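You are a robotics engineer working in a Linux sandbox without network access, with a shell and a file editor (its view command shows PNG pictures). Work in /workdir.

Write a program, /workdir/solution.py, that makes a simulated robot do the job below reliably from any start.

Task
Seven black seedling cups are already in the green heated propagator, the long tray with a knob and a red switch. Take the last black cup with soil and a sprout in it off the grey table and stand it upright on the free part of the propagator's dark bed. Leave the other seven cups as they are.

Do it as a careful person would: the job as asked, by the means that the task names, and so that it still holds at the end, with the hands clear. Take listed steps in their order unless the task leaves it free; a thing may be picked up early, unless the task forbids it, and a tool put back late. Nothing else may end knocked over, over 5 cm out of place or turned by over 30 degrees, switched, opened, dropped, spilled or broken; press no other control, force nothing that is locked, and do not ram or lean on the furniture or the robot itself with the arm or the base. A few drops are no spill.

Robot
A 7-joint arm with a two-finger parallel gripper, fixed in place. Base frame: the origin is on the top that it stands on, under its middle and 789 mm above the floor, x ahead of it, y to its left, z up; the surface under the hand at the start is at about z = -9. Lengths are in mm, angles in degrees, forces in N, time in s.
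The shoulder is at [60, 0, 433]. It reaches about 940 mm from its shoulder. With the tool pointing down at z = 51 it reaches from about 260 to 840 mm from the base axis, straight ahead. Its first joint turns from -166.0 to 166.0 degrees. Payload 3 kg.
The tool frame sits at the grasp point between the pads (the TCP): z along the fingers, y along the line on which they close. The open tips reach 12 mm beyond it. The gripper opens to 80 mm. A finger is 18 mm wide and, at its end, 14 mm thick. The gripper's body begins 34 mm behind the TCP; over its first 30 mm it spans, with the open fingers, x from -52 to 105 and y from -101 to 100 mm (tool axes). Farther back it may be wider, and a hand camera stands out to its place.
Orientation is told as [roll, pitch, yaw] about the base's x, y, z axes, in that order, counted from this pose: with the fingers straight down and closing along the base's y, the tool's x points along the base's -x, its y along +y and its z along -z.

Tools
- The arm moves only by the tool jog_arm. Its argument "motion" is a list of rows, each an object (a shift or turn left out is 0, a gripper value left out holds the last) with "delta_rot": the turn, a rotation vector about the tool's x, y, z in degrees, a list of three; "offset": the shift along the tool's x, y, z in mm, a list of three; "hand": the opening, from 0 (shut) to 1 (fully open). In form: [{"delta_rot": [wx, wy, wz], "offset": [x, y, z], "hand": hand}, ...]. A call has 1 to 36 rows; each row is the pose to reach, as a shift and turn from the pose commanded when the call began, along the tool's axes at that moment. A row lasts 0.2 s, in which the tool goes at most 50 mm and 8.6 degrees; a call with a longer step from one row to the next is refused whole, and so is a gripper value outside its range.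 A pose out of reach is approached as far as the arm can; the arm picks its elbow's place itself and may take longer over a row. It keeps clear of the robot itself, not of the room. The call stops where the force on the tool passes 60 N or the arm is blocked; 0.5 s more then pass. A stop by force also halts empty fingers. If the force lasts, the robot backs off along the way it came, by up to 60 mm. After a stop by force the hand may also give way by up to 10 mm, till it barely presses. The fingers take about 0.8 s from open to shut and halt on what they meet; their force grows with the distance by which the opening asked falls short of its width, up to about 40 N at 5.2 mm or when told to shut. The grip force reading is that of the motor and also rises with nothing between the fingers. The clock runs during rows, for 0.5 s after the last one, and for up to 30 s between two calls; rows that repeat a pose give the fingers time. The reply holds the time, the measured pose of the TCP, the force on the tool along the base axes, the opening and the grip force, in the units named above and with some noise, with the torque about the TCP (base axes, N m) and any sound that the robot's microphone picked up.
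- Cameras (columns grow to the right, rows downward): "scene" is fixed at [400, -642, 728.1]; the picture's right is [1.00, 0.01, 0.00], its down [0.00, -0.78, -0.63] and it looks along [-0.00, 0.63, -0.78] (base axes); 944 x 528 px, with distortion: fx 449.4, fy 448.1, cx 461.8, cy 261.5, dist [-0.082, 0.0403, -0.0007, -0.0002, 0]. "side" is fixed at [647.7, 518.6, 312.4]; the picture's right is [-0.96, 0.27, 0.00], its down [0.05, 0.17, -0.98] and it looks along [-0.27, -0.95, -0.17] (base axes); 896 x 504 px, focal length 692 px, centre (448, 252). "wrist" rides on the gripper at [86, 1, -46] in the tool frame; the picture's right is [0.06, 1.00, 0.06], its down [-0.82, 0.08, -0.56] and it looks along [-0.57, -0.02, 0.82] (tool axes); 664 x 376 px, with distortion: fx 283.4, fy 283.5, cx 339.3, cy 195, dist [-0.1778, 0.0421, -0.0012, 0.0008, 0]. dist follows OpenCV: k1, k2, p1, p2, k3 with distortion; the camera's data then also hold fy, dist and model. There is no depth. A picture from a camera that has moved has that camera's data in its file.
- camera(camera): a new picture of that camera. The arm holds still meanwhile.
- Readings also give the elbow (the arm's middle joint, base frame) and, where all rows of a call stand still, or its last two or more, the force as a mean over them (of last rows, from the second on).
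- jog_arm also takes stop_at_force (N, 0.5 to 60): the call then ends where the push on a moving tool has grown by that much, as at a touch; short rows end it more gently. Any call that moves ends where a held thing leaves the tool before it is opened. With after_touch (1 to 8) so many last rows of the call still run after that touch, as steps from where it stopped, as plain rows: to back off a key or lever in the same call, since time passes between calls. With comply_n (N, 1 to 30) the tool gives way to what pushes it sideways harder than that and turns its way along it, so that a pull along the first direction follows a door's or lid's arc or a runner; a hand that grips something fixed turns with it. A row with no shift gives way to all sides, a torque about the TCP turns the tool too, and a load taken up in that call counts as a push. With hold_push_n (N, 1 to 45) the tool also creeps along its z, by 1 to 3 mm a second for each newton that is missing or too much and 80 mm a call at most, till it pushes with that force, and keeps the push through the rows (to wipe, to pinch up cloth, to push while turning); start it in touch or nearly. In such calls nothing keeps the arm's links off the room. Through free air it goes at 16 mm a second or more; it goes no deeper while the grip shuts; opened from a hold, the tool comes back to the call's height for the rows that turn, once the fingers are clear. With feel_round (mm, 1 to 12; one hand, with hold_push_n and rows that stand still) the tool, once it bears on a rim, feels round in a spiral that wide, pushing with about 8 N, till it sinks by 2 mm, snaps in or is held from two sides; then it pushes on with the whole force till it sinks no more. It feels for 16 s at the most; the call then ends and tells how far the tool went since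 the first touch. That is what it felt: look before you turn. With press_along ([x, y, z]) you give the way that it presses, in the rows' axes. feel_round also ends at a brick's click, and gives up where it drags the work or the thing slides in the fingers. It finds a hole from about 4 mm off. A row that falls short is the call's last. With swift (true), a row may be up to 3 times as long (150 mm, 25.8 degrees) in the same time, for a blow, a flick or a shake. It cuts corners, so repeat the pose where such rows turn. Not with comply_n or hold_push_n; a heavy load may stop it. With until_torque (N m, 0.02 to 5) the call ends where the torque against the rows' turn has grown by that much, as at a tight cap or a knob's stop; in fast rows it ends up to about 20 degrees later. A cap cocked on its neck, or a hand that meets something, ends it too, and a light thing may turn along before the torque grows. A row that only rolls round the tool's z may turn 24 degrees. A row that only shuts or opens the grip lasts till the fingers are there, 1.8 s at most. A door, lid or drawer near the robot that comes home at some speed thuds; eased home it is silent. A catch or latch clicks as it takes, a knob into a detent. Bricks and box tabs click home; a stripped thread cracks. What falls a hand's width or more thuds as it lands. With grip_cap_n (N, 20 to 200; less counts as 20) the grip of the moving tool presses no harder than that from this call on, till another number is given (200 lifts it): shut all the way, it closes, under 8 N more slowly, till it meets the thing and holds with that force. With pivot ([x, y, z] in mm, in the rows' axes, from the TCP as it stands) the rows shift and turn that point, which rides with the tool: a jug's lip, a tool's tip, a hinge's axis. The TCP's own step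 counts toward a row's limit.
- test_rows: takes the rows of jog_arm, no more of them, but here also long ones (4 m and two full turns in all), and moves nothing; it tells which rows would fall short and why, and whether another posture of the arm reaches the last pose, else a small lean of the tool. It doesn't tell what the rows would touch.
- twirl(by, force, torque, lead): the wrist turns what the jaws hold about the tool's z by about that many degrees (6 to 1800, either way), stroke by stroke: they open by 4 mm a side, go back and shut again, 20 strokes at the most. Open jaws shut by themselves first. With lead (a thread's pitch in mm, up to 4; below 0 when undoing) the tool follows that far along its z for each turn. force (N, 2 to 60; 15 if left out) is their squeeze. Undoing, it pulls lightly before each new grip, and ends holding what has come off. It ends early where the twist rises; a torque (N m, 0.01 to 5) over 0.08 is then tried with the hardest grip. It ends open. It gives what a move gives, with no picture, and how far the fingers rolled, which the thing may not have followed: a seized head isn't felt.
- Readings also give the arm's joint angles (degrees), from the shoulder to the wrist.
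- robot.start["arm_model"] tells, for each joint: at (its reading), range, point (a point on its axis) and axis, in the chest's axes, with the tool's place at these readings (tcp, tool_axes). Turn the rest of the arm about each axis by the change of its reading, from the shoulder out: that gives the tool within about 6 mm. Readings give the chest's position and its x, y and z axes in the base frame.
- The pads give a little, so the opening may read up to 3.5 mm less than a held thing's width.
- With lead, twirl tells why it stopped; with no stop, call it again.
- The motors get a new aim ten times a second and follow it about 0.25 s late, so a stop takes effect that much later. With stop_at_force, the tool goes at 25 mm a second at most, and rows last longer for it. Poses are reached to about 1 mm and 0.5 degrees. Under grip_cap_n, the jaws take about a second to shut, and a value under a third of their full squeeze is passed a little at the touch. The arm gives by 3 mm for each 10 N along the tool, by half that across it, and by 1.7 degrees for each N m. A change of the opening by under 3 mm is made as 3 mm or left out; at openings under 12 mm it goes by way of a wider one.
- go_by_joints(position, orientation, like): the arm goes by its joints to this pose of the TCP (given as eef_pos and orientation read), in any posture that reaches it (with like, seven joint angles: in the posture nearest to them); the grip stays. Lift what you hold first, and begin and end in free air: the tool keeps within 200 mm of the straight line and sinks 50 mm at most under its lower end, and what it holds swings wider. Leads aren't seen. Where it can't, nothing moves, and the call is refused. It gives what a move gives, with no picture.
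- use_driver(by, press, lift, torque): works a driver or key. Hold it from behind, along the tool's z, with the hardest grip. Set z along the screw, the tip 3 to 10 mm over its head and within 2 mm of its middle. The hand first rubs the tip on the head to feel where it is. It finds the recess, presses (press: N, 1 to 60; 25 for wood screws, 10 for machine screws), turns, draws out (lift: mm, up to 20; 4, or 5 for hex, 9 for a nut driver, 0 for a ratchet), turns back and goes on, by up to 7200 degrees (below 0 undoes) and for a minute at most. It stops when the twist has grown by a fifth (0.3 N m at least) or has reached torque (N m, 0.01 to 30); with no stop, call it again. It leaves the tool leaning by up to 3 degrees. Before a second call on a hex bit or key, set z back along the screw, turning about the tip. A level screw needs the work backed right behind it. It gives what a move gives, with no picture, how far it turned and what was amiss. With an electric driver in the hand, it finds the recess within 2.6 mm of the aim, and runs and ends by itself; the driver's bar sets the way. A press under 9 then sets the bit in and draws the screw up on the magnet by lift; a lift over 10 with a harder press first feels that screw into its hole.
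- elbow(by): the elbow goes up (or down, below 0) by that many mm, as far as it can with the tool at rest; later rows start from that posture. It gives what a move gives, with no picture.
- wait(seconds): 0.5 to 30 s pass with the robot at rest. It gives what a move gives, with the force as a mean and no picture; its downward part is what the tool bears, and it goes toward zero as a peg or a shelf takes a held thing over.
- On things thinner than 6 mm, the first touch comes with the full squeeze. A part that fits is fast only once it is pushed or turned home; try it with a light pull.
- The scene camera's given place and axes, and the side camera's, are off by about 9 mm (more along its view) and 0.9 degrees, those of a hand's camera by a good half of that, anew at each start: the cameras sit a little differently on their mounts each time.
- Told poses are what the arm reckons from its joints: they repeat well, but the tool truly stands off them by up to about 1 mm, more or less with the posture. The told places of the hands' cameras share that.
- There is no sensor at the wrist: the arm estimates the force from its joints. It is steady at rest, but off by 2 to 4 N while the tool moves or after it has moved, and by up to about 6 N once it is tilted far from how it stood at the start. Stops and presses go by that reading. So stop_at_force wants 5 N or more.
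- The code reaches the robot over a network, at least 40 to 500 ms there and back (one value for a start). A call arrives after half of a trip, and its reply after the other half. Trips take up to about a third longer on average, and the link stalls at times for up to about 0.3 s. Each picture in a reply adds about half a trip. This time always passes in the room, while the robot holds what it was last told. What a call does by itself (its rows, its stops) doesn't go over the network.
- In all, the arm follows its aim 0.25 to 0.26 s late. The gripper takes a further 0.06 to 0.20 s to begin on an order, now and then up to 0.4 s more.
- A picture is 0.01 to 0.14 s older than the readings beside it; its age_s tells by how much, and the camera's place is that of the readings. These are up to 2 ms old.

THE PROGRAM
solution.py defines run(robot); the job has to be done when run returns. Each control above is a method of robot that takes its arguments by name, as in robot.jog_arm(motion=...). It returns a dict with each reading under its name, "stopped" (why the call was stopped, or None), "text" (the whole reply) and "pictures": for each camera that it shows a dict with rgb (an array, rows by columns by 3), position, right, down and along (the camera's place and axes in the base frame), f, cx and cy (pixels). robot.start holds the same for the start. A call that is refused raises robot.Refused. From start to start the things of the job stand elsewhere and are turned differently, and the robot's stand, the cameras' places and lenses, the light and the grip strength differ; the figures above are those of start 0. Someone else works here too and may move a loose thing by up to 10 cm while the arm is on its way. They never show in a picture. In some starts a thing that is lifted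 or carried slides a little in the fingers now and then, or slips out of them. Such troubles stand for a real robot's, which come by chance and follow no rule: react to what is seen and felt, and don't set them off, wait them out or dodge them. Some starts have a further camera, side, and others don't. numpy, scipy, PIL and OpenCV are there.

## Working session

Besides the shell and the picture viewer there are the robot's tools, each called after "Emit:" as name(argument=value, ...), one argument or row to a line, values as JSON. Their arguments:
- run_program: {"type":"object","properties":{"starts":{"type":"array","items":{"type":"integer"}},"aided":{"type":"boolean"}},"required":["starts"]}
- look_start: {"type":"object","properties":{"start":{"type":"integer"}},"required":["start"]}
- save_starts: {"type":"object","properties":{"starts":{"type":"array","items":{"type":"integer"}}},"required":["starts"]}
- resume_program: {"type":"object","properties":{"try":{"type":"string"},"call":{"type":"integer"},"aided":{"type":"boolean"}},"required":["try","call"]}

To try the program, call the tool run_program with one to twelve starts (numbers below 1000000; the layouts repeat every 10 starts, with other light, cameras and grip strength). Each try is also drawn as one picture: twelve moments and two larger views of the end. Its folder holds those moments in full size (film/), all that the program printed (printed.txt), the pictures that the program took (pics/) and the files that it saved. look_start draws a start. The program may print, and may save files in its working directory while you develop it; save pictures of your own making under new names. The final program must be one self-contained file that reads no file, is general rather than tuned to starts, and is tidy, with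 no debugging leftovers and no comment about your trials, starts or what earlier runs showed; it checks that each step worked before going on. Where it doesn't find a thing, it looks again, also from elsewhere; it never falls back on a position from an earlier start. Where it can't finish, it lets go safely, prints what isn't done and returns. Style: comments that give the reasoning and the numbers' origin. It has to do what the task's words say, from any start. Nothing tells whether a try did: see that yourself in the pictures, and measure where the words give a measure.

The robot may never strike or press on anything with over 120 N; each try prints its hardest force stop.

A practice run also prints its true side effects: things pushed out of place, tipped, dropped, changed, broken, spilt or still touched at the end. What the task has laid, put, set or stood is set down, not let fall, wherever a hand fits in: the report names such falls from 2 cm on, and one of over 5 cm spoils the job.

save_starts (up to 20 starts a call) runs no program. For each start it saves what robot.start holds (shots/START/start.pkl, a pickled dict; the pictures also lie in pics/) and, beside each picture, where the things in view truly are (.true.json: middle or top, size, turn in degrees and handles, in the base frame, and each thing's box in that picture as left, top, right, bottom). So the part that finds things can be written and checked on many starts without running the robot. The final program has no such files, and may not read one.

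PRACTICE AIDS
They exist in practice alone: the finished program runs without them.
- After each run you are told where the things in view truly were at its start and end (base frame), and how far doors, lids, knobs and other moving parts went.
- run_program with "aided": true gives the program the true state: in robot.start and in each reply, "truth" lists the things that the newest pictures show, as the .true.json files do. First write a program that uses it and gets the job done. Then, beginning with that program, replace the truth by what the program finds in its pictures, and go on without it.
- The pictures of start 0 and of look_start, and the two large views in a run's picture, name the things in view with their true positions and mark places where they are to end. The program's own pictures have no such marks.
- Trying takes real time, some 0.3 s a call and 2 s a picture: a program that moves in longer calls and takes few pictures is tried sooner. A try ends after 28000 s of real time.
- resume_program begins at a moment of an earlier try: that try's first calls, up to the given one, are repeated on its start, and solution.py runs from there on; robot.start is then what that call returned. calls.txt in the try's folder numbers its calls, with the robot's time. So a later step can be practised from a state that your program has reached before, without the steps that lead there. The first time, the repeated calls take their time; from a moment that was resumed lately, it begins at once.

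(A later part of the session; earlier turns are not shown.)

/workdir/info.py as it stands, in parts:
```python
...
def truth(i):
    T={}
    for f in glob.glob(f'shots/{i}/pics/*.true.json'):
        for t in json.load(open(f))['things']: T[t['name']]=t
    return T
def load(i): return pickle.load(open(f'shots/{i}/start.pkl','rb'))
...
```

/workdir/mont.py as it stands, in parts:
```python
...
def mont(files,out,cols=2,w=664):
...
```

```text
GO [298. 187.  15.] 0 16 | 24.2 [298.2, 186.7, 14.2] [0.6, 0.0, 2.6] 80.0 0.0 [43, 38, -1, 151, 17, 7, -12] None ([298.0, 187.0, 6.0], 0) []
HAND 64.0 | 26.3 [297.3, 187.1, 14.3] [0.3, 0.6, 1.0] 65.7 0.2 [44, 38, -2, 151, 16, 7, -12] None ([298.0, 187.0, 6.0], 0) []
HAND 56.0 | 28.3 [297.4, 187.2, 14.6] [0.3, 0.6, 1.9] 57.5 13.8 [44, 38, -2, 151, 16, 7, -12] None ([298.0, 187.0, 6.0], 0) []
GO [298. 187. 146.] 0 16 | 30.6 [297.6, 186.3, 146.1] [0.6, -1.5, -0.9] 57.5 14.0 [53, 9, -13, 162, 5, 26, -4] None ([298.0, 187.0, 138.0], 1) []
GO [755. 363. 142.] 180 16 | 35.9 [697.5, 349.9, 141.4] [-1.3, 1.2, 0.5] 57.5 13.8 [19, 50, 10, 93, -31, 25, -136] None ([698.0, 350.0, 133.0], 0) []
GO [755. 363. 142.] 180 16 | 37.2 [754.7, 362.5, 142.2] [-1.8, 1.4, 0.4] 57.5 13.4 [12, 61, 20, 76, -30, 32, -164] None ([755.0, 362.0, 134.0], 0) []
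ELBOW | 38.5 [754.8, 362.7, 142.3] [0.1, 0.8, 0.5] 57.5 13.5 [18, 59, 12, 76, -18, 30, -170] None ([756.0, 363.0, 134.0], 0) []
GO [755. 363.  87.] 180 16 | 39.6 [755.4, 362.5, 87.4] [0.2, -0.4, 0.6] 57.5 13.7 [19, 66, 11, 72, -20, 27, -169] None ([756.0, 362.0, 79.0], 0) []
GO [755. 363.  45.] 180 16 | 41.6 [755.5, 362.9, 45.0] [0.6, -0.1, 0.0] 57.5 13.2 [19, 73, 11, 66, -20, 26, -170] None ([756.0, 363.0, 37.0], 0) []
GO [755. 363.  33.] 180 16 | 45.2 [755.1, 363.1, 36.4] [1.8, 0.0, 0.8] 57.5 13.5 [19, 74, 11, 65, -20, 26, -170] stopped in row 13: the force on the tool changed by as much as was asked; the commanded pose now lies on the row's line, as far along as the tool got ([756.0, 363.0, 28.0], 0) []
HAND 74.0 | 46.6 [755.1, 363.1, 36.4] [1.9, -0.2, 0.3] 73.5 0.0 [19, 74, 11, 65, -20, 26, -170] None ([756.0, 363.0, 28.0], 0) []
GO [755. 363. 197.] 180 16 | 49.5 [755.7, 362.0, 196.9] [-1.3, -1.3, -0.5] 73.5 0.0 [15, 53, 16, 79, -20, 34, -169] None ([756.0, 363.0, 28.0], 0) []

start 9: the program ran to its end; ended at 51 s after 50 calls; force stops 0; side effects: none; picture: runs/006_start9/film.png
truly, at the start (base frame, mm): dark sprout seedling cup middle [477.0, 36.0, 8.0], turned -155.0 degrees; propagator bed top [831.0, 481.0, 16.0], turned -134.0 degrees; propagator switch middle [638.0, 389.0, 47.0], turned to -12.0 degrees (shut -12.0, open 12.0); seed packet middle [534.0, 129.0, -3.0], its own corners [[550.0, 191.0, -5.0], [474.0, 153.0, -4.0], [519.0, 69.0, -1.0], [596.0, 98.0, -1.0]], 100% lying open; thermostat dial middle [684.0, 345.0, 51.0], turned to 0.0 degrees (shut 0.0, open 270.0)
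truly, at the end (base frame, mm): dark sprout seedling cup middle [752.0, 432.0, 30.0], turned 49.0 degrees; propagator bed top [831.0, 481.0, 16.0], turned -134.0 degrees; thermostat dial middle [684.0, 345.0, 51.0], turned to 0.0 degrees (shut 0.0, open 270.0); heated propagator middle [803.0, 453.0, 21.0], turned -134.0 degrees; propagator switch middle [638.0, 389.0, 47.0], turned to -12.0 degrees (shut -12.0, open 12.0); seedling cup middle [853.0, 425.0, 30.0], turned -134.0 degrees; seedling cup middle [838.0, 488.0, 30.0], turned -134.0 degrees; propagator pointer middle [742.0, 289.0, 43.0], turned to 0.0 degrees (shut -125.0, open 125.0); seedling cup middle [819.0, 548.0, 30.0], turned -134.0 degrees; seedling cup middle [898.0, 472.0, 30.0], turned -134.0 degrees; seedling cup middle [883.0, 535.0, 30.0], turned -134.0 degrees; seedling cup middle [864.0, 595.0, 30.0], turned -134.0 degrees; seedling cup middle [943.0, 519.0, 30.0], turned -134.0 degrees; desk fan vanes middle [969.0, 145.0, 184.0], turned to 0.0 degrees (shut 0.0, open 180.0); desk fan speed dial middle [960.0, 147.0, 41.0], turned to 0.0 degrees (shut 0.0, open 120.0); heated propagator cord middle [983.0, 707.0, 26.0]
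truly, parts that move: propagator switch turns from -12 (shut) to 12 (open) degrees: -12 at the start, -12 to -12 on the way, -12 at the end; thermostat dial turns from 0 (shut) to 270 (open) degrees: 0 at the start, 0 to 0 on the way, 0 at the end; desk fan vanes turns from 0 (shut) to 180 (open) degrees: 0 at the start, 0 to 0 on the way, 0 at the end; lettuce drawer slides from 0 (shut) to 83 (open) mm: 0 at the start, 0 to 0 on the way, 0 at the end; basil drawer slides from 0 (shut) to 83 (open) mm: 0 at the start, 0 to 0 on the way, 0 at the end; tweezer arm turns from 0 (shut) to 8 (open) degrees: -0 at the start, -0 to -0 on the way, -0 at the end; radish drawer slides from 0 (shut) to 83 (open) mm: 0 at the start, 0 to 0 on the way, 0 at the end; leek drawer slides from 0 (shut) to 83 (open) mm: 0 at the start, 0 to 0 on the way, 0 at the end
6, -1.7, -2.7] 80.0 0.0 [47, 20, -32, 149, 36, 17, 64] None ([477.0, 36.0, 8.0], 0) []
GO [517.  39. 143.] 0 28 | 20.6 [516.5, 38.9, 144.0] [1.1, 0.3, 2.9] 80.0 0.0 [26, 31, -20, 123, 12, 56, -9] None ([477.0, 36.0, 8.0], 0) []
GO [477.  36. 143.] 0 25 | 22.0 [477.2, 36.7, 142.4] [1.1, -0.9, 1.4] 80.0 0.0 [27, 25, -21, 134, 13, 48, -9] None ([477.0, 36.0, 8.0], 0) []
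GO [477.  36.  63.] 0 25 | 23.3 [476.9, 35.7, 62.8] [1.2, -1.0, 1.6] 80.0 0.1 [24, 38, -16, 129, 17, 41, -12] None ([477.0, 36.0, 8.0], 0) []
GO [477.  36.  63.] 0 25 | 24.4 [477.0, 35.5, 62.9] [1.6, -1.0, 0.9] 80.0 0.0 [23, 38, -16, 129, 18, 41, -12] None ([477.0, 36.0, 8.0], 0) []
GO [477.  36.  17.] 0 25 | 26.2 [476.9, 36.4, 17.3] [0.5, -1.2, 1.6] 80.0 0.0 [21, 45, -13, 126, 19, 37, -14] None ([477.0, 36.0, 8.0], 0) []
HAND 64.0 | 28.2 [477.0, 36.4, 17.4] [0.5, -1.3, 1.5] 64.0 0.0 [21, 45, -13, 126, 19, 37, -14] None ([477.0, 36.0, 8.0], 0) []
HAND 56.0 | 29.8 [476.9, 36.4, 17.5] [0.4, -1.5, 1.9] 58.3 11.0 [21, 45, -13, 126, 19, 37, -14] None ([477.0, 36.0, 8.0], 0) []
GO [477.  36. 148.] 0 25 | 32.2 [477.2, 36.1, 148.6] [0.2, -0.8, -0.3] 58.3 10.9 [28, 24, -21, 134, 12, 49, -9] None ([477.0, 36.0, 139.0], 0) []
GO [754. 433. 144.] 180 25 | 37.5 [706.3, 297.9, 145.6] [1.5, -1.3, -1.4] 58.3 10.4 [29, 47, -4, 96, -40, 26, -95] None ([707.0, 298.0, 134.0], 3) []
GO [754. 433. 144.] 180 25 | 39.9 [753.1, 433.0, 143.3] [0.4, -1.9, -1.4] 58.3 10.7 [14, 67, 24, 70, -41, 26, -159] None ([753.0, 433.0, 132.0], 3) []
ELBOW | 41.2 [753.2, 433.3, 143.8] [1.4, 0.2, -1.8] 58.3 10.2 [20, 65, 16, 70, -29, 23, -164] None ([753.0, 434.0, 132.0], 3) []
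GO [754. 433.  89.] 180 25 | 42.4 [754.4, 432.7, 89.7] [0.8, -0.4, -0.6] 58.3 10.6 [20, 72, 16, 64, -30, 22, -164] None ([754.0, 433.0, 78.0], 3) []
GO [754. 433.  47.] 180 25 | 44.5 [753.8, 433.5, 46.7] [0.2, -1.2, -1.6] 58.3 10.6 [22, 80, 15, 57, -30, 22, -165] None ([752.0, 433.0, 34.0], 6) []
GO [754. 433.  35.] 180 25 | 46.6 [753.8, 432.7, 44.4] [-0.8, -0.8, -1.4] 58.1 10.7 [22, 80, 15, 56, -30, 21, -166] stopped in row 7: the force on the tool changed by as much as was asked; the commanded pose now lies on the row's line, as far along as the tool got ([752.0, 432.0, 31.0], 4) []
HAND 74.0 | 48.0 [753.9, 432.8, 44.4] [-0.4, -1.0, -1.3] 74.3 0.1 [22, 80, 15, 56, -30, 21, -166] None ([752.0, 432.0, 30.0], 0) []
GO [754. 433. 199.] 180 25 | 51.0 [753.5, 433.2, 199.0] [1.7, -2.6, -1.5] 74.3 0.1 [17, 58, 20, 74, -30, 27, -164] None ([752.0, 432.0, 30.0], 0) []

start 10: the program ran to its end; ended at 59 s after 47 calls; force stops 0; side effects: none; picture: runs/006_start10/film.png
truly, at the start (base frame, mm): dark sprout seedling cup middle [19.0, -311.0, 5.0], turned -16.0 degrees; propagator bed top [605.0, -358.0, 13.0], turned 175.0 degrees; thermostat dial middle [407.0, -328.0, 48.0], turned to 0.0 degrees (shut 0.0, open 270.0); desk fan vanes middle [429.0, -676.0, 182.0], turned to 0.0 degrees (shut 0.0, open 180.0); lab beaker middle [275.0, -621.0, 38.0], turned -92.0 degrees; propagator switch middle [413.0, -265.0, 44.0], turned to -12.0 degrees (shut -12.0, open 12.0); seed packet middle [145.0, -347.0, -5.0], its own corners [[203.0, -320.0, -7.0], [126.0, -284.0, -7.0], [88.0, -373.0, -4.0], [160.0, -414.0, -3.0]], 100% lying open; radish drawer middle [137.0, -693.0, 84.0], slid to 0.0 (shut 0.0, open 83.0); lettuce drawer middle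 [55.0, -641.0, 84.0], slid to 0.0 (shut 0.0, open 83.0); cabbage drawer middle [220.0, -745.0, 84.0], slid to 0.0 (shut 0.0, open 83.0); seed chest middle [135.0, -696.0, 59.0], turned 148.0 degrees; desk fan speed dial middle [426.0, -667.0, 38.0], turned to 0.0 degrees (shut 0.0, open 120.0); desk fan middle [450.0, -724.0, 134.0], turned -157.0 degrees; leek drawer middle [137.0, -693.0, 19.0], slid to 0.0 (shut 0.0, open 83.0); basil drawer middle [55.0, -641.0, 19.0], slid to 0.0 (shut 0.0, open 83.0); heated propagator middle [566.0, -354.0, 18.0], turned 175.0 degrees
truly, at the end (base frame, mm): dark sprout seedling cup middle [520.0, -329.0, 27.0], turned 77.0 degrees; propagator bed top [605.0, -358.0, 13.0], turned 175.0 degrees; thermostat dial middle [407.0, -328.0, 48.0], turned to 0.0 degrees (shut 0.0, open 270.0); heated propagator middle [566.0, -354.0, 18.0], turned 175.0 degrees; propagator switch middle [413.0, -265.0, 44.0], turned to -12.0 degrees (shut -12.0, open 12.0); seedling cup middle [576.0, -410.0, 27.0], turned 175.0 degrees; seedling cup middle [615.0, -359.0, 27.0], turned 175.0 degrees; seedling cup middle [650.0, -307.0, 27.0], turned 175.0 degrees; seedling cup middle [640.0, -416.0, 27.0], turned 175.0 degrees; seedling cup middle [680.0, -364.0, 27.0], turned 175.0 degrees; seedling cup middle [715.0, -312.0, 27.0], turned 175.0 degrees; seedling cup middle [705.0, -422.0, 27.0], turned 175.0 degrees; desk fan vanes middle [429.0, -676.0, 182.0], turned to 0.0 degrees (shut 0.0, open 180.0); desk fan speed dial middle [426.0, -667.0, 38.0], turned to 0.0 degrees (shut 0.0, open 120.0); heated propagator cord middle [877.0, -335.0, 24.0]; desk fan middle [450.0, -724.0, 134.0], turned -157.0 degrees
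truly, parts that move: thermostat dial turns from 0 (shut) to 270 (open) degrees: 0 at the start, 0 to 0 on the way, 0 at the end; desk fan vanes turns from 0 (shut) to 180 (open) degrees: 0 at the start, 0 to 0 on the way, 0 at the end; propagator switch turns from -12 (shut) to 12 (open) degrees: -12 at the start, -12 to -12 on the way, -12 at the end; radish drawer slides from 0 (shut) to 83 (open) mm: 0 at the start, 0 to 0 on the way, 0 at the end; lettuce drawer slides from 0 (shut) to 83 (open) mm: 0 at the start, 0 to 0 on the way, 0 at the end; cabbage drawer slides from 0 (shut) to 83 (open) mm: 0 at the start, 0 to 0 on the way, 0 at the end; desk fan speed dial turns from 0 (shut) to 120 (open) degrees: 0 at the start, 0 to 0 on the way, 0 at the end; leek drawer slides from 0 (shut) to 83 (open) mm: 0 at the start, 0 to 0 on the way, 0 at the end
[19.0, -311.0, 5.0], 0) []
GO [  39. -314.  150.] -90 0 | 18.9 [33.0, -312.9, 150.3] [-0.2, 2.0, 0.8] 79.9 0.1 [-52, 10, -30, 166, 49, 7, 33] None ([19.0, -311.0, 5.0], 0) []
GO [  39. -314.  150.] -90 0 | 20.6 [39.6, -313.6, 149.8] [1.2, 0.3, 1.8] 79.9 0.0 [-45, 11, -35, 166, 50, 8, 54] None ([19.0, -311.0, 5.0], 0) []
GO [  14. -351.  140.] 0 28 | 24.7 [13.7, -350.7, 140.6] [0.2, 1.5, -1.1] 79.9 0.1 [-64, 22, -30, 144, 16, 47, -12] None ([19.0, -311.0, 5.0], 0) []
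GO [  19. -311.  140.] 0 0 | 27.1 [18.9, -310.9, 139.9] [1.3, 1.2, 0.2] 79.9 0.0 [-75, 12, -12, 166, 43, 4, -31] None ([19.0, -311.0, 5.0], 0) []
GO [  19. -311.   60.] 0 0 | 28.8 [19.2, -310.9, 58.8] [1.3, -0.2, 0.4] 79.9 0.1 [-110, 35, 22, 156, 56, -16, -48] None ([19.0, -311.0, 5.0], 0) []
GO [  19. -311.   60.] 0 0 | 30.5 [18.8, -310.8, 60.8] [-0.4, -0.5, 0.5] 79.9 0.1 [-110, 34, 22, 157, 55, -15, -48] None ([19.0, -311.0, 5.0], 0) []
GO [  19. -311.   14.] 0 0 | 32.6 [18.2, -310.8, 14.1] [1.6, 0.4, 0.1] 79.9 0.0 [-115, 46, 24, 152, 48, -23, -46] None ([19.0, -311.0, 5.0], 0) []
HAND 64.0 | 35.4 [18.2, -310.8, 14.2] [1.7, 0.5, 0.1] 63.9 0.0 [-115, 46, 24, 152, 48, -23, -46] None ([19.0, -311.0, 5.0], 0) []
HAND 56.0 | 37.6 [18.1, -310.8, 14.3] [1.6, 0.2, 0.3] 58.1 12.9 [-115, 46, 24, 152, 48, -23, -46] None ([18.0, -311.0, 5.0], 0) []
GO [  19. -311.  145.] 0 0 | 40.5 [20.2, -310.2, 144.8] [-2.0, 1.9, 0.0] 58.1 12.5 [-71, 10, -15, 167, 41, 4, -30] None ([20.0, -310.0, 136.0], 0) []
GO [ 519. -328.  141.] 31 0 | 46.0 [518.6, -329.5, 140.5] [-0.3, 1.0, -0.1] 58.1 12.3 [-32, 32, -4, 123, 4, 26, -34] None ([519.0, -329.0, 132.0], 0) []
GO [ 519. -328.   86.] 31 0 | 48.0 [519.5, -328.7, 86.4] [0.1, 0.4, 1.7] 58.1 12.9 [-32, 40, -3, 120, 5, 21, -34] None ([520.0, -329.0, 77.0], 0) []
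GO [ 519. -328.   44.] 31 0 | 50.7 [518.7, -328.2, 43.9] [0.8, 1.8, -0.1] 58.1 12.6 [-33, 46, -2, 117, 6, 17, -34] None ([519.0, -328.0, 35.0], 0) []
GO [ 519. -328.   32.] 31 0 | 54.0 [519.8, -329.0, 36.4] [-1.7, 0.3, 1.3] 58.1 12.2 [-33, 47, -2, 116, 6, 17, -34] stopped in row 11: the force on the tool changed by as much as was asked; the commanded pose now lies on the row's line, as far along as the tool got ([520.0, -329.0, 27.0], 0) []
HAND 74.0 | 55.5 [519.8, -329.0, 36.4] [-1.5, 0.1, 0.7] 74.1 0.1 [-33, 47, -2, 116, 6, 17, -34] None ([520.0, -329.0, 27.0], 0) []
GO [ 519. -328.  196.] 31 0 | 58.8 [519.7, -327.8, 196.4] [1.3, 1.1, -1.3] 74.1 0.1 [-31, 24, -5, 124, 3, 32, -33] None ([520.0, -329.0, 27.0], 0) []

start 11: the program ran to its end; ended at 64 s after 51 calls; force stops 0; side effects: none; picture: runs/006_start11/film.png
truly, at the start (base frame, mm): dark sprout seedling cup middle [308.0, 202.0, 11.0], turned -124.0 degrees; propagator bed top [99.0, -625.0, 19.0], turned 86.0 degrees; jar lid middle [264.0, -234.0, 91.0], turned -109.0 degrees; bean seed jar middle [264.0, -234.0, 46.0], turned -109.0 degrees; propagator switch middle [188.0, -431.0, 50.0], turned to -12.0 degrees (shut -12.0, open 12.0); thermostat dial middle [125.0, -426.0, 54.0], turned to 0.0 degrees (shut 0.0, open 270.0); seed packet middle [101.0, -164.0, 1.0], its own corners [[129.0, -222.0, -1.0], [163.0, -145.0, -1.0], [74.0, -109.0, 2.0], [34.0, -181.0, 2.0]], 100% lying open; heated propagator middle [102.0, -585.0, 24.0], turned 86.0 degrees
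truly, at the end (base frame, mm): dark sprout seedling cup middle [128.0, -539.0, 33.0], turned 103.0 degrees; propagator bed top [99.0, -625.0, 19.0], turned 86.0 degrees; thermostat dial middle [125.0, -426.0, 54.0], turned to 0.0 degrees (shut 0.0, open 270.0); heated propagator middle [102.0, -585.0, 24.0], turned 86.0 degrees; propagator switch middle [188.0, -431.0, 50.0], turned to -12.0 degrees (shut -12.0, open 12.0); seedling cup middle [46.0, -596.0, 33.0], turned 86.0 degrees; seedling cup middle [99.0, -635.0, 33.0], turned 86.0 degrees; seedling cup middle [151.0, -669.0, 33.0], turned 86.0 degrees; seedling cup middle [42.0, -661.0, 33.0], turned 86.0 degrees; seedling cup middle [94.0, -700.0, 33.0], turned 86.0 degrees; seedling cup middle [147.0, -734.0, 33.0], turned 86.0 degrees; seedling cup middle [37.0, -726.0, 33.0], turned 86.0 degrees; jar lid middle [264.0, -234.0, 91.0], turned -109.0 degrees; desk fan vanes middle [-222.0, -455.0, 188.0], turned to 0.0 degrees (shut 0.0, open 180.0); bean seed jar middle [264.0, -234.0, 46.0], turned -109.0 degrees; desk fan speed dial middle [-213.0, -451.0, 44.0], turned to 0.0 degrees (shut 0.0, open 120.0)
truly, parts that move: propagator switch turns from -12 (shut) to 12 (open) degrees: -12 at the start, -12 to -12 on the way, -12 at the end; thermostat dial turns from 0 (shut) to 270 (open) degrees: 0 at the start, 0 to 0 on the way, 0 at the end; desk fan vanes turns from 0 (shut) to 180 (open) degrees: 0 at the start, 0 to 0 on the way, 0 at the end; desk fan speed dial turns from 0 (shut) to 120 (open) degrees: 0 at the start, 0 to 0 on the way, 0 at the end; tweezer arm turns from 0 (shut) to 8 (open) degrees: -0 at the start, -0 to -0 on the way, -0 at the end
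e ([308.0, 202.0, 11.0], 0) []
GO [295. 218. 156.] -90 0 | 23.0 [295.4, 217.4, 155.7] [0.1, -1.0, -1.3] 80.0 0.1 [47, 6, -3, 168, 6, 6, 86] None ([308.0, 202.0, 11.0], 0) []
GO [339. 227. 146.] 0 28 | 26.9 [339.6, 227.5, 146.8] [-1.9, -1.2, -0.8] 80.0 0.1 [20, 19, 18, 143, -9, 48, 6] None ([308.0, 202.0, 11.0], 0) []
GO [308. 202. 146.] 0 0 | 29.5 [307.4, 202.9, 145.7] [-0.6, 0.3, 0.2] 80.0 0.0 [25, 10, 8, 168, -23, 3, 17] None ([308.0, 202.0, 11.0], 0) []
GO [308. 202.  66.] 0 0 | 31.0 [307.5, 200.9, 65.0] [0.0, 0.2, 0.5] 80.0 0.0 [44, 31, -11, 160, -28, -12, 23] None ([308.0, 202.0, 11.0], 0) []
GO [308. 202.  66.] 0 0 | 32.5 [308.6, 202.3, 66.8] [-1.0, -0.3, -0.4] 80.0 0.1 [44, 30, -11, 160, -28, -12, 23] None ([308.0, 202.0, 11.0], 0) []
GO [308. 202.  20.] 0 0 | 34.5 [308.0, 202.0, 19.6] [-1.4, -0.4, 0.5] 80.0 0.1 [46, 42, -12, 156, -25, -18, 22] None ([308.0, 202.0, 11.0], 0) []
HAND 64.0 | 36.6 [307.9, 201.8, 19.7] [-1.1, -0.3, 0.7] 64.0 0.0 [46, 42, -12, 156, -25, -18, 22] None ([308.0, 202.0, 11.0], 0) []
HAND 56.0 | 38.1 [307.9, 201.8, 19.9] [-0.9, -0.1, 0.9] 59.5 9.3 [46, 42, -12, 156, -25, -18, 22] None ([307.0, 202.0, 11.0], 0) []
GO [308. 202. 151.] 0 0 | 40.8 [307.8, 201.8, 151.7] [-0.1, 0.3, -2.6] 59.5 9.3 [21, 8, 12, 168, -22, 5, 16] None ([308.0, 203.0, 143.0], 0) []
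GO [ 127. -539.  147.] -11 0 | 46.6 [416.0, -297.1, 146.6] [-0.7, -0.2, -1.1] 59.5 10.2 [-34, 21, -5, 143, 6, 17, 3] None ([417.0, -297.0, 138.0], 0) []
GO [ 127. -539.  147.] -11 0 | 50.7 [127.1, -537.5, 146.1] [-0.4, -0.8, -1.3] 59.5 9.6 [-63, 30, -17, 127, 20, 26, -3] None ([128.0, -538.0, 137.0], 0) []
GO [ 127. -539.   92.] -11 0 | 53.2 [126.1, -538.5, 91.4] [0.9, 1.0, 0.6] 59.5 10.1 [-67, 38, -13, 124, 24, 20, -6] None ([127.0, -539.0, 82.0], 0) []
GO [ 127. -539.   50.] -11 0 | 55.7 [127.7, -539.4, 49.9] [-0.2, -0.2, 0.0] 59.5 9.2 [-69, 44, -11, 121, 26, 17, -7] None ([128.0, -539.0, 41.0], 0) []
GO [ 127. -539.   38.] -11 0 | 58.7 [127.2, -538.8, 42.3] [-0.5, -0.5, 0.4] 59.5 9.6 [-69, 46, -10, 120, 26, 16, -8] stopped in row 10: the force on the tool changed by as much as was asked; the commanded pose now lies on the row's line, as far along as the tool got ([128.0, -539.0, 33.0], 0) []
HAND 74.0 | 60.2 [127.2, -538.8, 42.3] [-0.5, -0.6, 0.2] 74.6 0.1 [-69, 46, -10, 120, 26, 16, -8] None ([128.0, -539.0, 33.0], 0) []
GO [ 127. -539.  202.] -11 0 | 63.4 [126.9, -538.4, 202.1] [-1.7, -0.6, -1.6] 74.6 0.1 [-60, 23, -22, 128, 16, 32, 0] None ([128.0, -539.0, 33.0], 0) []
```

```bash
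cd /workdir; cp solution.py aided.py; ls runs/006_start0; python3 -c "
import pickle;from mont import mont
out=[]
for i in [0,2,4,16,17,9]:
    L=pickle.load(open(f'runs/006_start{i}/log.pkl','rb'))
    out+=[L[k]['rgb'][...,::-1] for k in ['tray','survey','v1','over','after']]
print(L['tray']['keys'])
mont(out,'pics/a.png',5,390)
"
```

```text
calls.txt
film
film.png
log.pkl
pics
printed.txt
solution.py
['stopped', 'text', 'taken', 'truth', 'pictures']
```

View /workdir/pics/a.png

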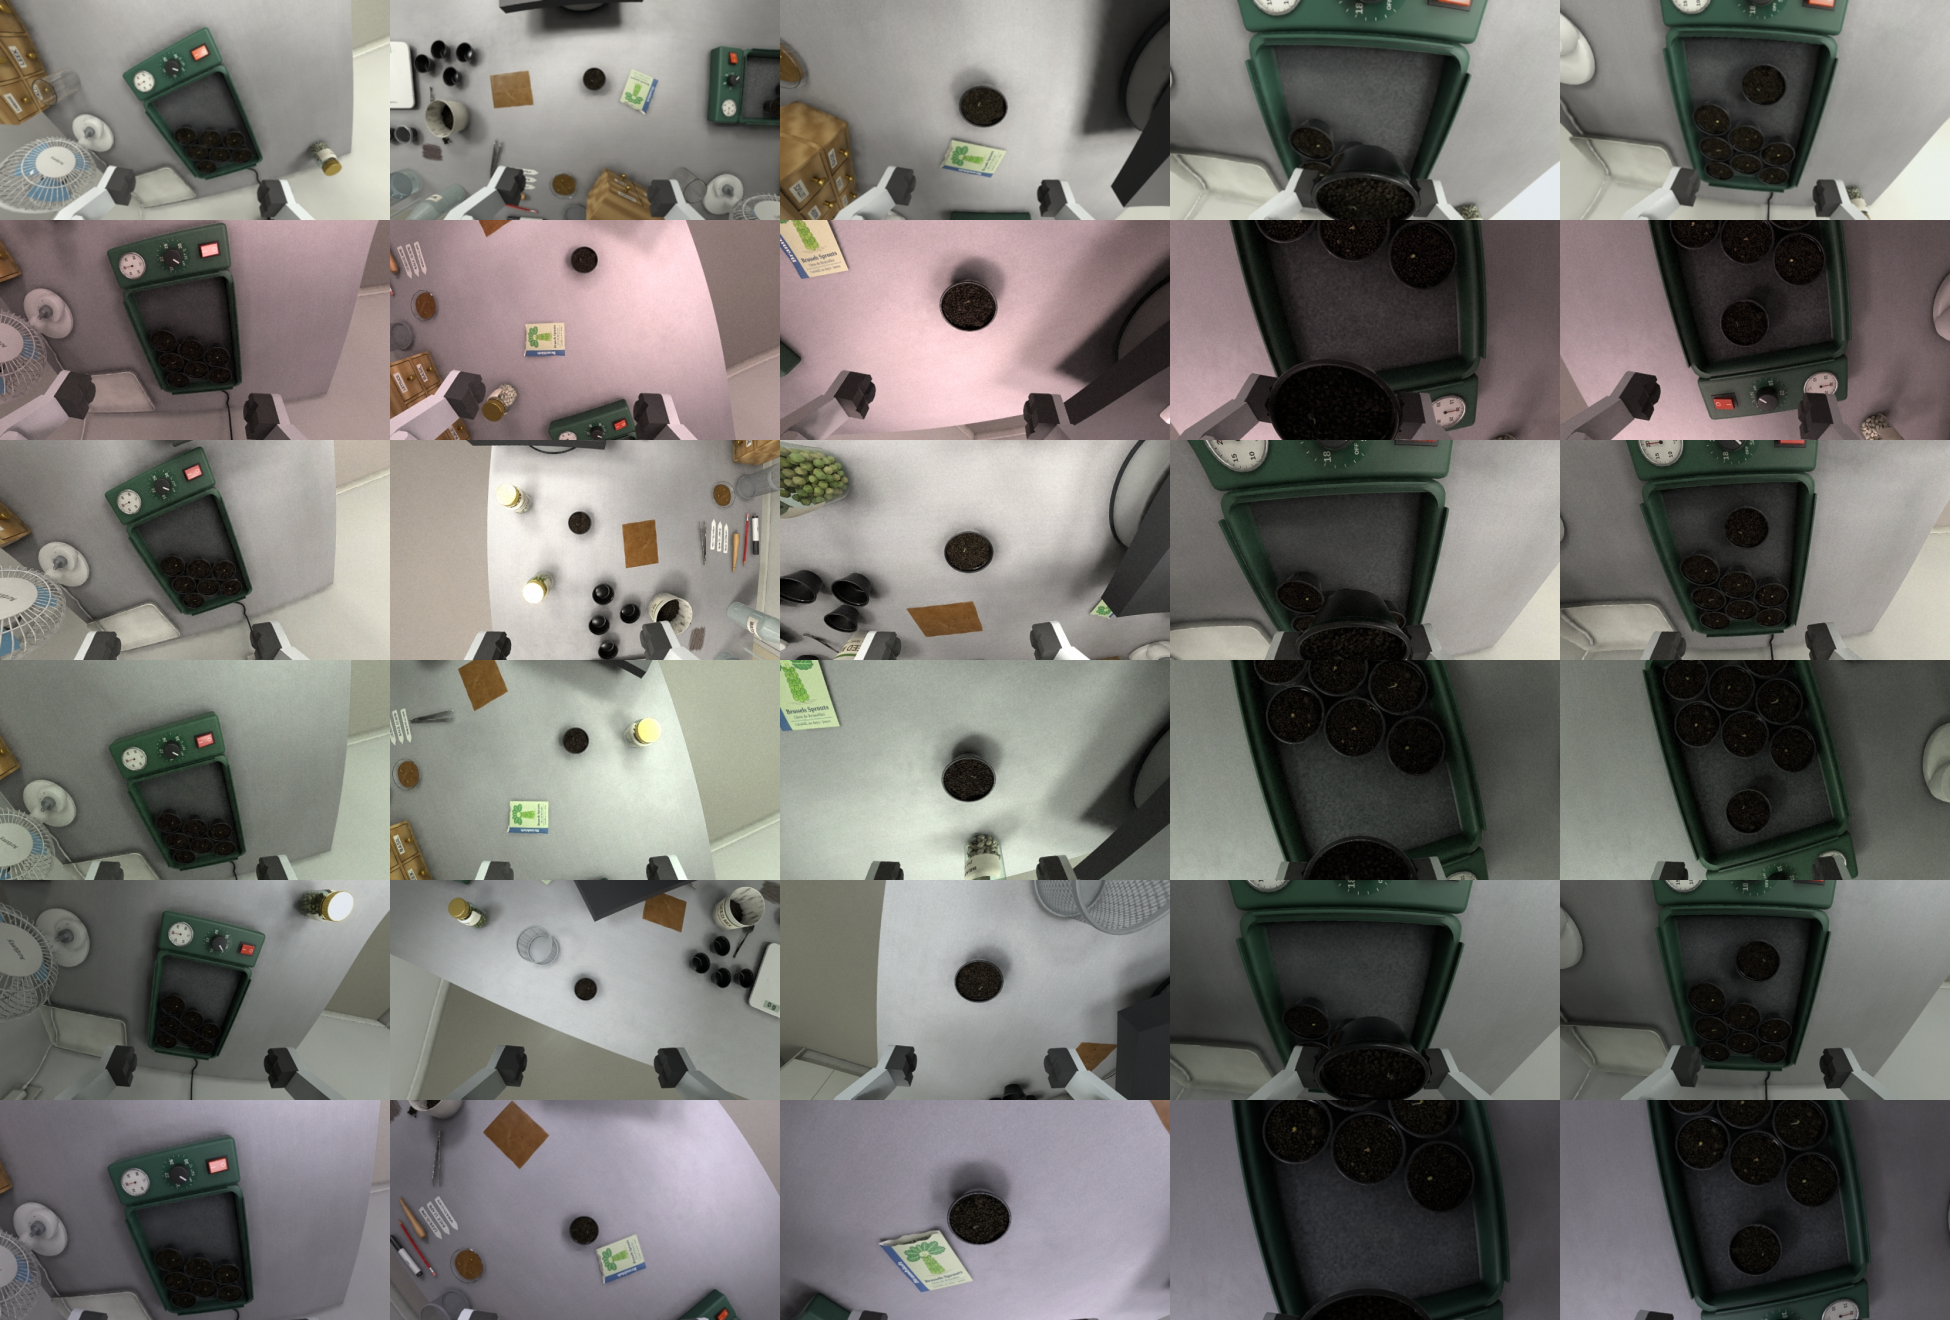

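```bash
cd /workdir; cat > p1.py <<'E'
import copy

import cv2
import numpy as np
from scipy import ndimage
from scipy.optimize import least_squares
from scipy.spatial.transform import Rotation

UP = np.array([0.0, 0.0, 1.0])
CUP_RADIUS, CUP_HEIGHT = 31.0, 29.0
CUP_RINGS = np.array([[30.3, 0.0], [31.0, -1.0], [22.0, -29.0]])


def heading(degrees):
    a = np.radians(degrees)
    return np.stack([np.cos(a), np.sin(a), np.zeros_like(a)], -1)


class View:
    def __init__(self, picture):
        rgb = picture["rgb"].astype(np.float32)
        level = rgb.mean(2)
        lit = (level > np.percentile(level, 55)) & (rgb.max(2) < 250)
        if lit.sum() > 1000:
            rgb /= np.median(rgb[lit] / level[lit, None], axis=0)
        self.rgb, self.grey = rgb, rgb.mean(2)
        self.position = np.array(picture["position"], float)
        self.axes = np.array([picture[k] for k in ("right", "down", "along")], float)
        self.focal = np.array([picture["f"], picture.get("fy", picture["f"])])
        self.centre = np.array([picture["cx"], picture["cy"]])
        self.dist = np.array(picture.get("dist", np.zeros(5)), float)
        self.usable = np.ones(level.shape, bool)

    def remounted(self, mount):
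        view = copy.copy(self)
        view.position = self.position + mount[:3] @ self.axes
        view.axes = Rotation.from_rotvec(mount[3:], degrees=True).as_matrix() @ self.axes
        return view

    def project(self, points):
        q = (np.asarray(points, float) - self.position) @ self.axes.T
        depth = np.maximum(q[..., 2], 1e-3)
        x, y = q[..., 0] / depth, q[..., 1] / depth
        k1, k2, p1, p2, k3 = self.dist
        r2 = x * x + y * y
        radial = 1 + r2 * (k1 + r2 * (k2 + r2 * k3))
        bent = np.stack([x * radial + 2 * p1 * x * y + p2 * (r2 + 2 * x * x),
                         y * radial + 2 * p2 * x * y + p1 * (r2 + 2 * y * y)], -1)
        return np.where(r2[..., None] < 4, bent * self.focal + self.centre, -1e4)

    def rays(self, pixels):
        bent = (np.asarray(pixels, float) - self.centre) / self.focal
        flat = cv2.undistortPointsIter(bent.reshape(-1, 1, 2), np.eye(3), self.dist, None, None,
                                       (cv2.TERM_CRITERIA_COUNT, 20, 0)).reshape(bent.shape)
        return flat @ self.axes[:2] + self.axes[2]

    def at_height(self, rays, z):
        return self.position + rays * (z - self.position[2]) / np.minimum(rays[..., 2:], -1e-3)

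    def sample(self, image, pixels):
        return ndimage.map_coordinates(image.astype(np.float32), [pixels[..., 1], pixels[..., 0]],
                                       order=1, cval=np.nan)


def cup_outline(view, top, size=1.0):
    ring = heading(np.arange(0, 360, 6))
    points = np.concatenate([top + size * (r * ring + z * UP) for r, z in CUP_RINGS])
    return cv2.convexHull(view.project(points).astype(np.float32))[:, 0]


def disc(radius, step):
    x, y = np.meshgrid(*[np.arange(-radius, radius + 0.1, step)] * 2)
    return np.stack([x, y, 0 * x], -1)[np.hypot(x, y) <= radius]


def brownness(view, top):
    pixels = view.project(top - 3 * UP + disc(18, 1))
    r, g, b = (view.sample(view.rgb[..., k], pixels) for k in range(3))
    return float(np.nanmean((r - b) / (r + g + b + 10)))


def find_cups(view, table):
    found = []
    smooth = cv2.GaussianBlur(view.grey, (0, 0), 1.0)
    for level in np.geomspace(14, 120, 12):
        dark = ((smooth < level) & view.usable).astype(np.uint8)
        for contour in cv2.findContours(dark, cv2.RETR_LIST, cv2.CHAIN_APPROX_SIMPLE)[0]:
            area = -cv2.contourArea(contour, oriented=True)
            if area < 80:
                continue
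            hull = cv2.convexHull(contour).astype(np.float32)
            m = cv2.moments(hull)
            middle = np.array([m["m10"], m["m01"]]) / m["m00"]
            top = view.at_height(view.rays(middle), table + 0.7 * CUP_HEIGHT) + 0.3 * CUP_HEIGHT * UP
            if area < 0.8 * m["m00"] or np.hypot(*top[:2]) > 1100:
                continue
            outline = cup_outline(view, top)
            if len(outline) < 3: continue
            shared = cv2.intersectConvexConvex(hull, outline)[0]
            match = shared / (m["m00"] + cv2.contourArea(outline) - shared) * area / m["m00"]
            if match > 0.6:
                found.append((match, top))
    cups = []
    for match, top in sorted(found, key=lambda f: -f[0]):
        if all(np.linalg.norm(top - other) > CUP_RADIUS for _, other in cups):
            cups.append((match, top))
    return cups


def cup_edge(view, top, reach):
    outline = cup_outline(view, top).astype(float)
    normal = np.roll(outline, -1, 0) - np.roll(outline, 1, 0)
    normal = normal[:, ::-1] * [1, -1] / np.linalg.norm(normal, axis=1, keepdims=True)
    normal *= np.sign(np.sum(normal * (outline - outline.mean(0))))
    span = reach * view.focal[0] / np.linalg.norm(top - view.position)
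    steps = np.arange(-span - 2, span + 2, 0.25)
    pixels = outline[:, None] + steps[:, None] * normal[:, None]
    profile = view.sample(np.where(view.usable, cv2.GaussianBlur(view.grey, (0, 0), 0.7), np.nan), pixels)
    whole = np.isfinite(profile).all(1)
    rise = ndimage.gaussian_filter1d(profile[whole], 2, axis=1, order=1, mode="nearest")
    return pixels[whole][np.arange(whole.sum()), rise.argmax(1)]


def off_cup(view, rays, top, size=1.0):
    rings = np.concatenate([CUP_RINGS[:1], np.linspace(CUP_RINGS[1], CUP_RINGS[2], 12)]) * size
    return np.min([np.linalg.norm((view.at_height(rays, top[2] + z) - top)[..., :2], axis=-1) - r
                   for r, z in rings], axis=0)


MOUNT_SPREAD = np.array([3, 3, 4, 0.35, 0.35, 0.35])
def triangulate(views, tops):
    edges = [cup_edge(v, t, 4) for v, t in zip(views, tops)]
    def misses(x):
        out = []
        for view, edge in zip(views, edges):
            view = view.remounted(x[4:])
            out.append(off_cup(view, view.rays(edge), x[:3], x[3]))
        return out
    def cost(x):
        return np.concatenate(misses(x) + [x[4:] / MOUNT_SPREAD * .3] * 20)
    fit = least_squares(cost, np.r_[np.mean(tops, 0), 1, np.zeros(6)], loss="soft_l1", f_scale=0.4, x_scale="jac")
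    return fit.x, [np.median(np.abs(m)) for m in misses(fit.x)], edges
E
cat > t1.py <<'E'
from p1 import *;from info import *;import time
np.set_printoptions(precision=2,suppress=True,linewidth=200)
good=[];bad=[];miss=[]
for i in range(60):
    s=load(i);c=truth(i)['dark sprout seedling cup'];n=[]
    for k,p in s['pictures'].items():
        v=View(p)
        for m,top in find_cups(v,-5):
            e=np.hypot(*(top[:2]-c['centre'][:2]));b=brownness(v,top)
            if e<(45 if k!='side' else 100): good.append((k,m,e,b));n.append(k)
            else: bad.append((k,m,e,b,i,top))
    if 'scene' not in n: miss.append((i,n))
print(miss)
for k in ['scene','wrist','side']:
    g=np.array([x[1:] for x in good if x[0]==k]);b=np.array([x[1:4] for x in bad if x[0]==k])
    print(k,len(g),np.percentile(g,[0,10,50,100],axis=0).T,len(b),np.percentile(b,[0,50,90,100],axis=0).T)
for i in [0,1,2,3,4,15,16,17,8,9,10,11]:
    L=pickle.load(open(f'runs/006_start{i}/log.pkl','rb'));c=truth(i)['dark sprout seedling cup'];true=np.r_[c['centre'][:2],c['foot_top_z'][1]]
    V=[View(L[k]) for k in ['survey','v1','v2','v0','pre']];F=[min(find_cups(v,-5),key=lambda f:np.linalg.norm(f[1]-true)) for v in V]
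    x,r,e=triangulate(V,[f[1] for f in F]);x2,_,_=triangulate(V[:4],[f[1] for f in F[:4]])
    print(i,x[:3]-true,x2[:3]-true,x[3:],np.array(r),np.array([brownness(v,f[1]) for v,f in zip(V,F)]),np.array([brownness(V[0],f[1]) for f in find_cups(V[0],-5)]))
E
time python3 t1.py
```

```text
[(1, ['side'])]
scene 59 [[ 0.79  0.82  0.88  0.94]
 [ 3.06  4.88 13.6  39.13]
 [ 0.05  0.07  0.1   0.16]] 149 [[   0.6     0.71    0.84    0.93]
 [  65.99  514.16  828.7  1242.75]
 [  -0.03    0.11    0.25    0.32]]
wrist 23 [[ 0.7   0.83  0.89  0.95]
 [ 0.62  2.52  7.24 20.14]
 [ 0.09  0.1   0.11  0.17]] 52 [[  0.6    0.69   0.84   0.86]
 [110.27 464.84 844.34 923.97]
 [  0.01   0.24   0.29   0.32]]
side 50 [[ 0.63  0.73  0.79  0.88]
 [ 1.45  5.82 18.24 53.75]
 [ 0.01  0.04  0.08  0.14]] 38 [[   0.6     0.71    0.79    0.85]
 [ 168.92  402.65 1004.41 1440.61]
 [  -0.06    0.02    0.2     0.27]]
0 [-0.29  0.06 -0.67] [-0.35 -0.38  0.52] [ 0.98 -1.5  -3.03 -3.97 -0.37 -0.38 -0.13] [0.41 0.55 0.48 0.43 0.57] [0.12 0.13 0.12 0.13 0.13] [ 0.12  0.28 -0.   -0.   -0.    0.04  0.    0.01]
1 [-0.62 -0.   -0.85] [-0.34  0.16  0.05] [ 0.99 -5.8   3.92  2.47  0.2   0.17  0.03] [0.25 0.23 1.   0.31 0.37] [0.13 0.13 0.13 0.15 0.15] [0.13 0.01 0.01 0.   0.01 0.15 0.   0.03 0.05]
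2 [ 0.01 -0.03  0.63] [0.08 0.07 0.25] [0.98 3.72 3.25 3.46 0.1  0.07 0.12] [0.15 1.46 0.29 0.52 0.13] [0.11 0.11 0.11 0.11 0.13] [0.11 0.27 0.25]
3 [ 0.33 -0.95  0.31] [ 0.28 -0.81 -0.07] [ 0.98  1.99 -4.34 -9.04  0.07  0.48  0.01] [0.35 0.37 0.24 0.31 0.31] [0.15 0.15 0.16 0.17 0.19] [0.15 0.24]
4 [1.12 1.   0.91] [0.92 0.69 2.04] [ 0.98  6.09 -1.46  2.34 -0.01 -0.6  -0.06] [0.19 0.35 1.25 0.56 0.58] [0.11 0.13 0.12 0.14 0.13] [0.11 0.02 0.03 0.04 0.29 0.05 0.13 0.05 0.02]
15 [ 0.23 -0.5   1.81] [ 0.27 -0.47  1.42] [ 0.98  4.3   0.91 -0.27 -0.14  0.38 -0.03] [0.23 0.61 0.27 0.3  0.12] [0.13 0.14 0.14 0.16 0.17] [0.13 0.28]
16 [-0.15 -0.22  1.24] [-0.14 -0.16  0.1 ] [ 0.97 -0.63 -2.61 -6.01 -0.35  0.36  0.09] [0.34 1.11 0.17 0.43 0.63] [0.11 0.11 0.12 0.12 0.13] [0.11 0.29 0.01 0.01]
17 [-0.28 -0.33 -0.73] [-0.   -0.02  0.68] [ 0.98 -1.95  3.1  -1.45 -0.25  0.29  0.01] [0.31 0.41 0.73 0.52 0.38] [0.11 0.12 0.11 0.12 0.12] [ 0.11 -0.01 -0.01 -0.01 -0.01]
8 [-0.69 -0.76 -0.82] [-0.65 -0.69 -0.75] [ 0.99 -0.94 -0.78 -4.   -0.3   0.19  0.07] [0.18 0.32 0.15 0.13 0.1 ] [0.12 0.13 0.13 0.14 0.14] [0.12 0.3 ]
9 [-0.1   0.3   2.92] [-0.28  0.11  2.89] [ 0.97  1.21 -0.34  5.16  0.37 -0.35 -0.08] [0.21 1.36 0.45 0.79 0.51] [0.13 0.13 0.13 0.14 0.15] [0.13 0.31]
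10 [-0.02 -0.04  1.5 ] [-0.04 -0.01  0.83] [ 0.97 -2.26 -2.42  3.25  0.29  0.05  0.03] [0.2  0.62 0.62 0.66 0.55] [0.1  0.12 0.11 0.12 0.13] [0.1  0.3  0.02 0.01 0.02]
11 [-0.32 -0.41  0.14] [-0.19 -0.13  1.07] [ 0.96  2.97  3.43 -1.32  0.51  0.33  0.1 ] [0.18 0.47 0.44 0.22 0.31] [0.14 0.14 0.14 0.14 0.14] [ 0.14  0.01  0.01 -0.   -0.    0.15]
real	0m13.461s
user	0m13.331s
sys	0m0.726s
```

```bash
cd /workdir; cat > t2.py <<'E'
from p1 import *;from info import *;from mont import mont
out=[]
for i in [2,9,16]:
    L=pickle.load(open(f'runs/006_start{i}/log.pkl','rb'));c=truth(i)['dark sprout seedling cup'];true=np.r_[c['centre'][:2],c['foot_top_z'][1]]
    V=[View(L[k]) for k in ['survey','v1','v2','v0','pre']];F=[min(find_cups(v,-5),key=lambda f:np.linalg.norm(f[1]-true)) for v in V]
    x,r,E=triangulate(V,[f[1] for f in F])
    for v,e in zip(V,E):
        o=cup_outline(v.remounted(x[4:]),x[:3],x[3]);m=o.mean(0);s=230/np.ptp(o,axis=0).max()
        M=np.array([[s,0,150-s*m[0]],[0,s,150-s*m[1]]],float)
        im=cv2.warpAffine(np.clip(v.rgb[...,::-1],0,255).astype(np.uint8),M,(300,300),flags=cv2.INTER_CUBIC)
        for p in e: cv2.circle(im,tuple(np.round(M@np.r_[p,1]).astype(int).tolist()),1,(0,0,255),-1)
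        for p in o: cv2.circle(im,tuple(np.round(M@np.r_[p,1]).astype(int).tolist()),1,(0,255,0),-1)
        out.append(im)
mont(out,'pics/a.png',5,300)
E
python3 t2.py
```

```text
(no output)
```

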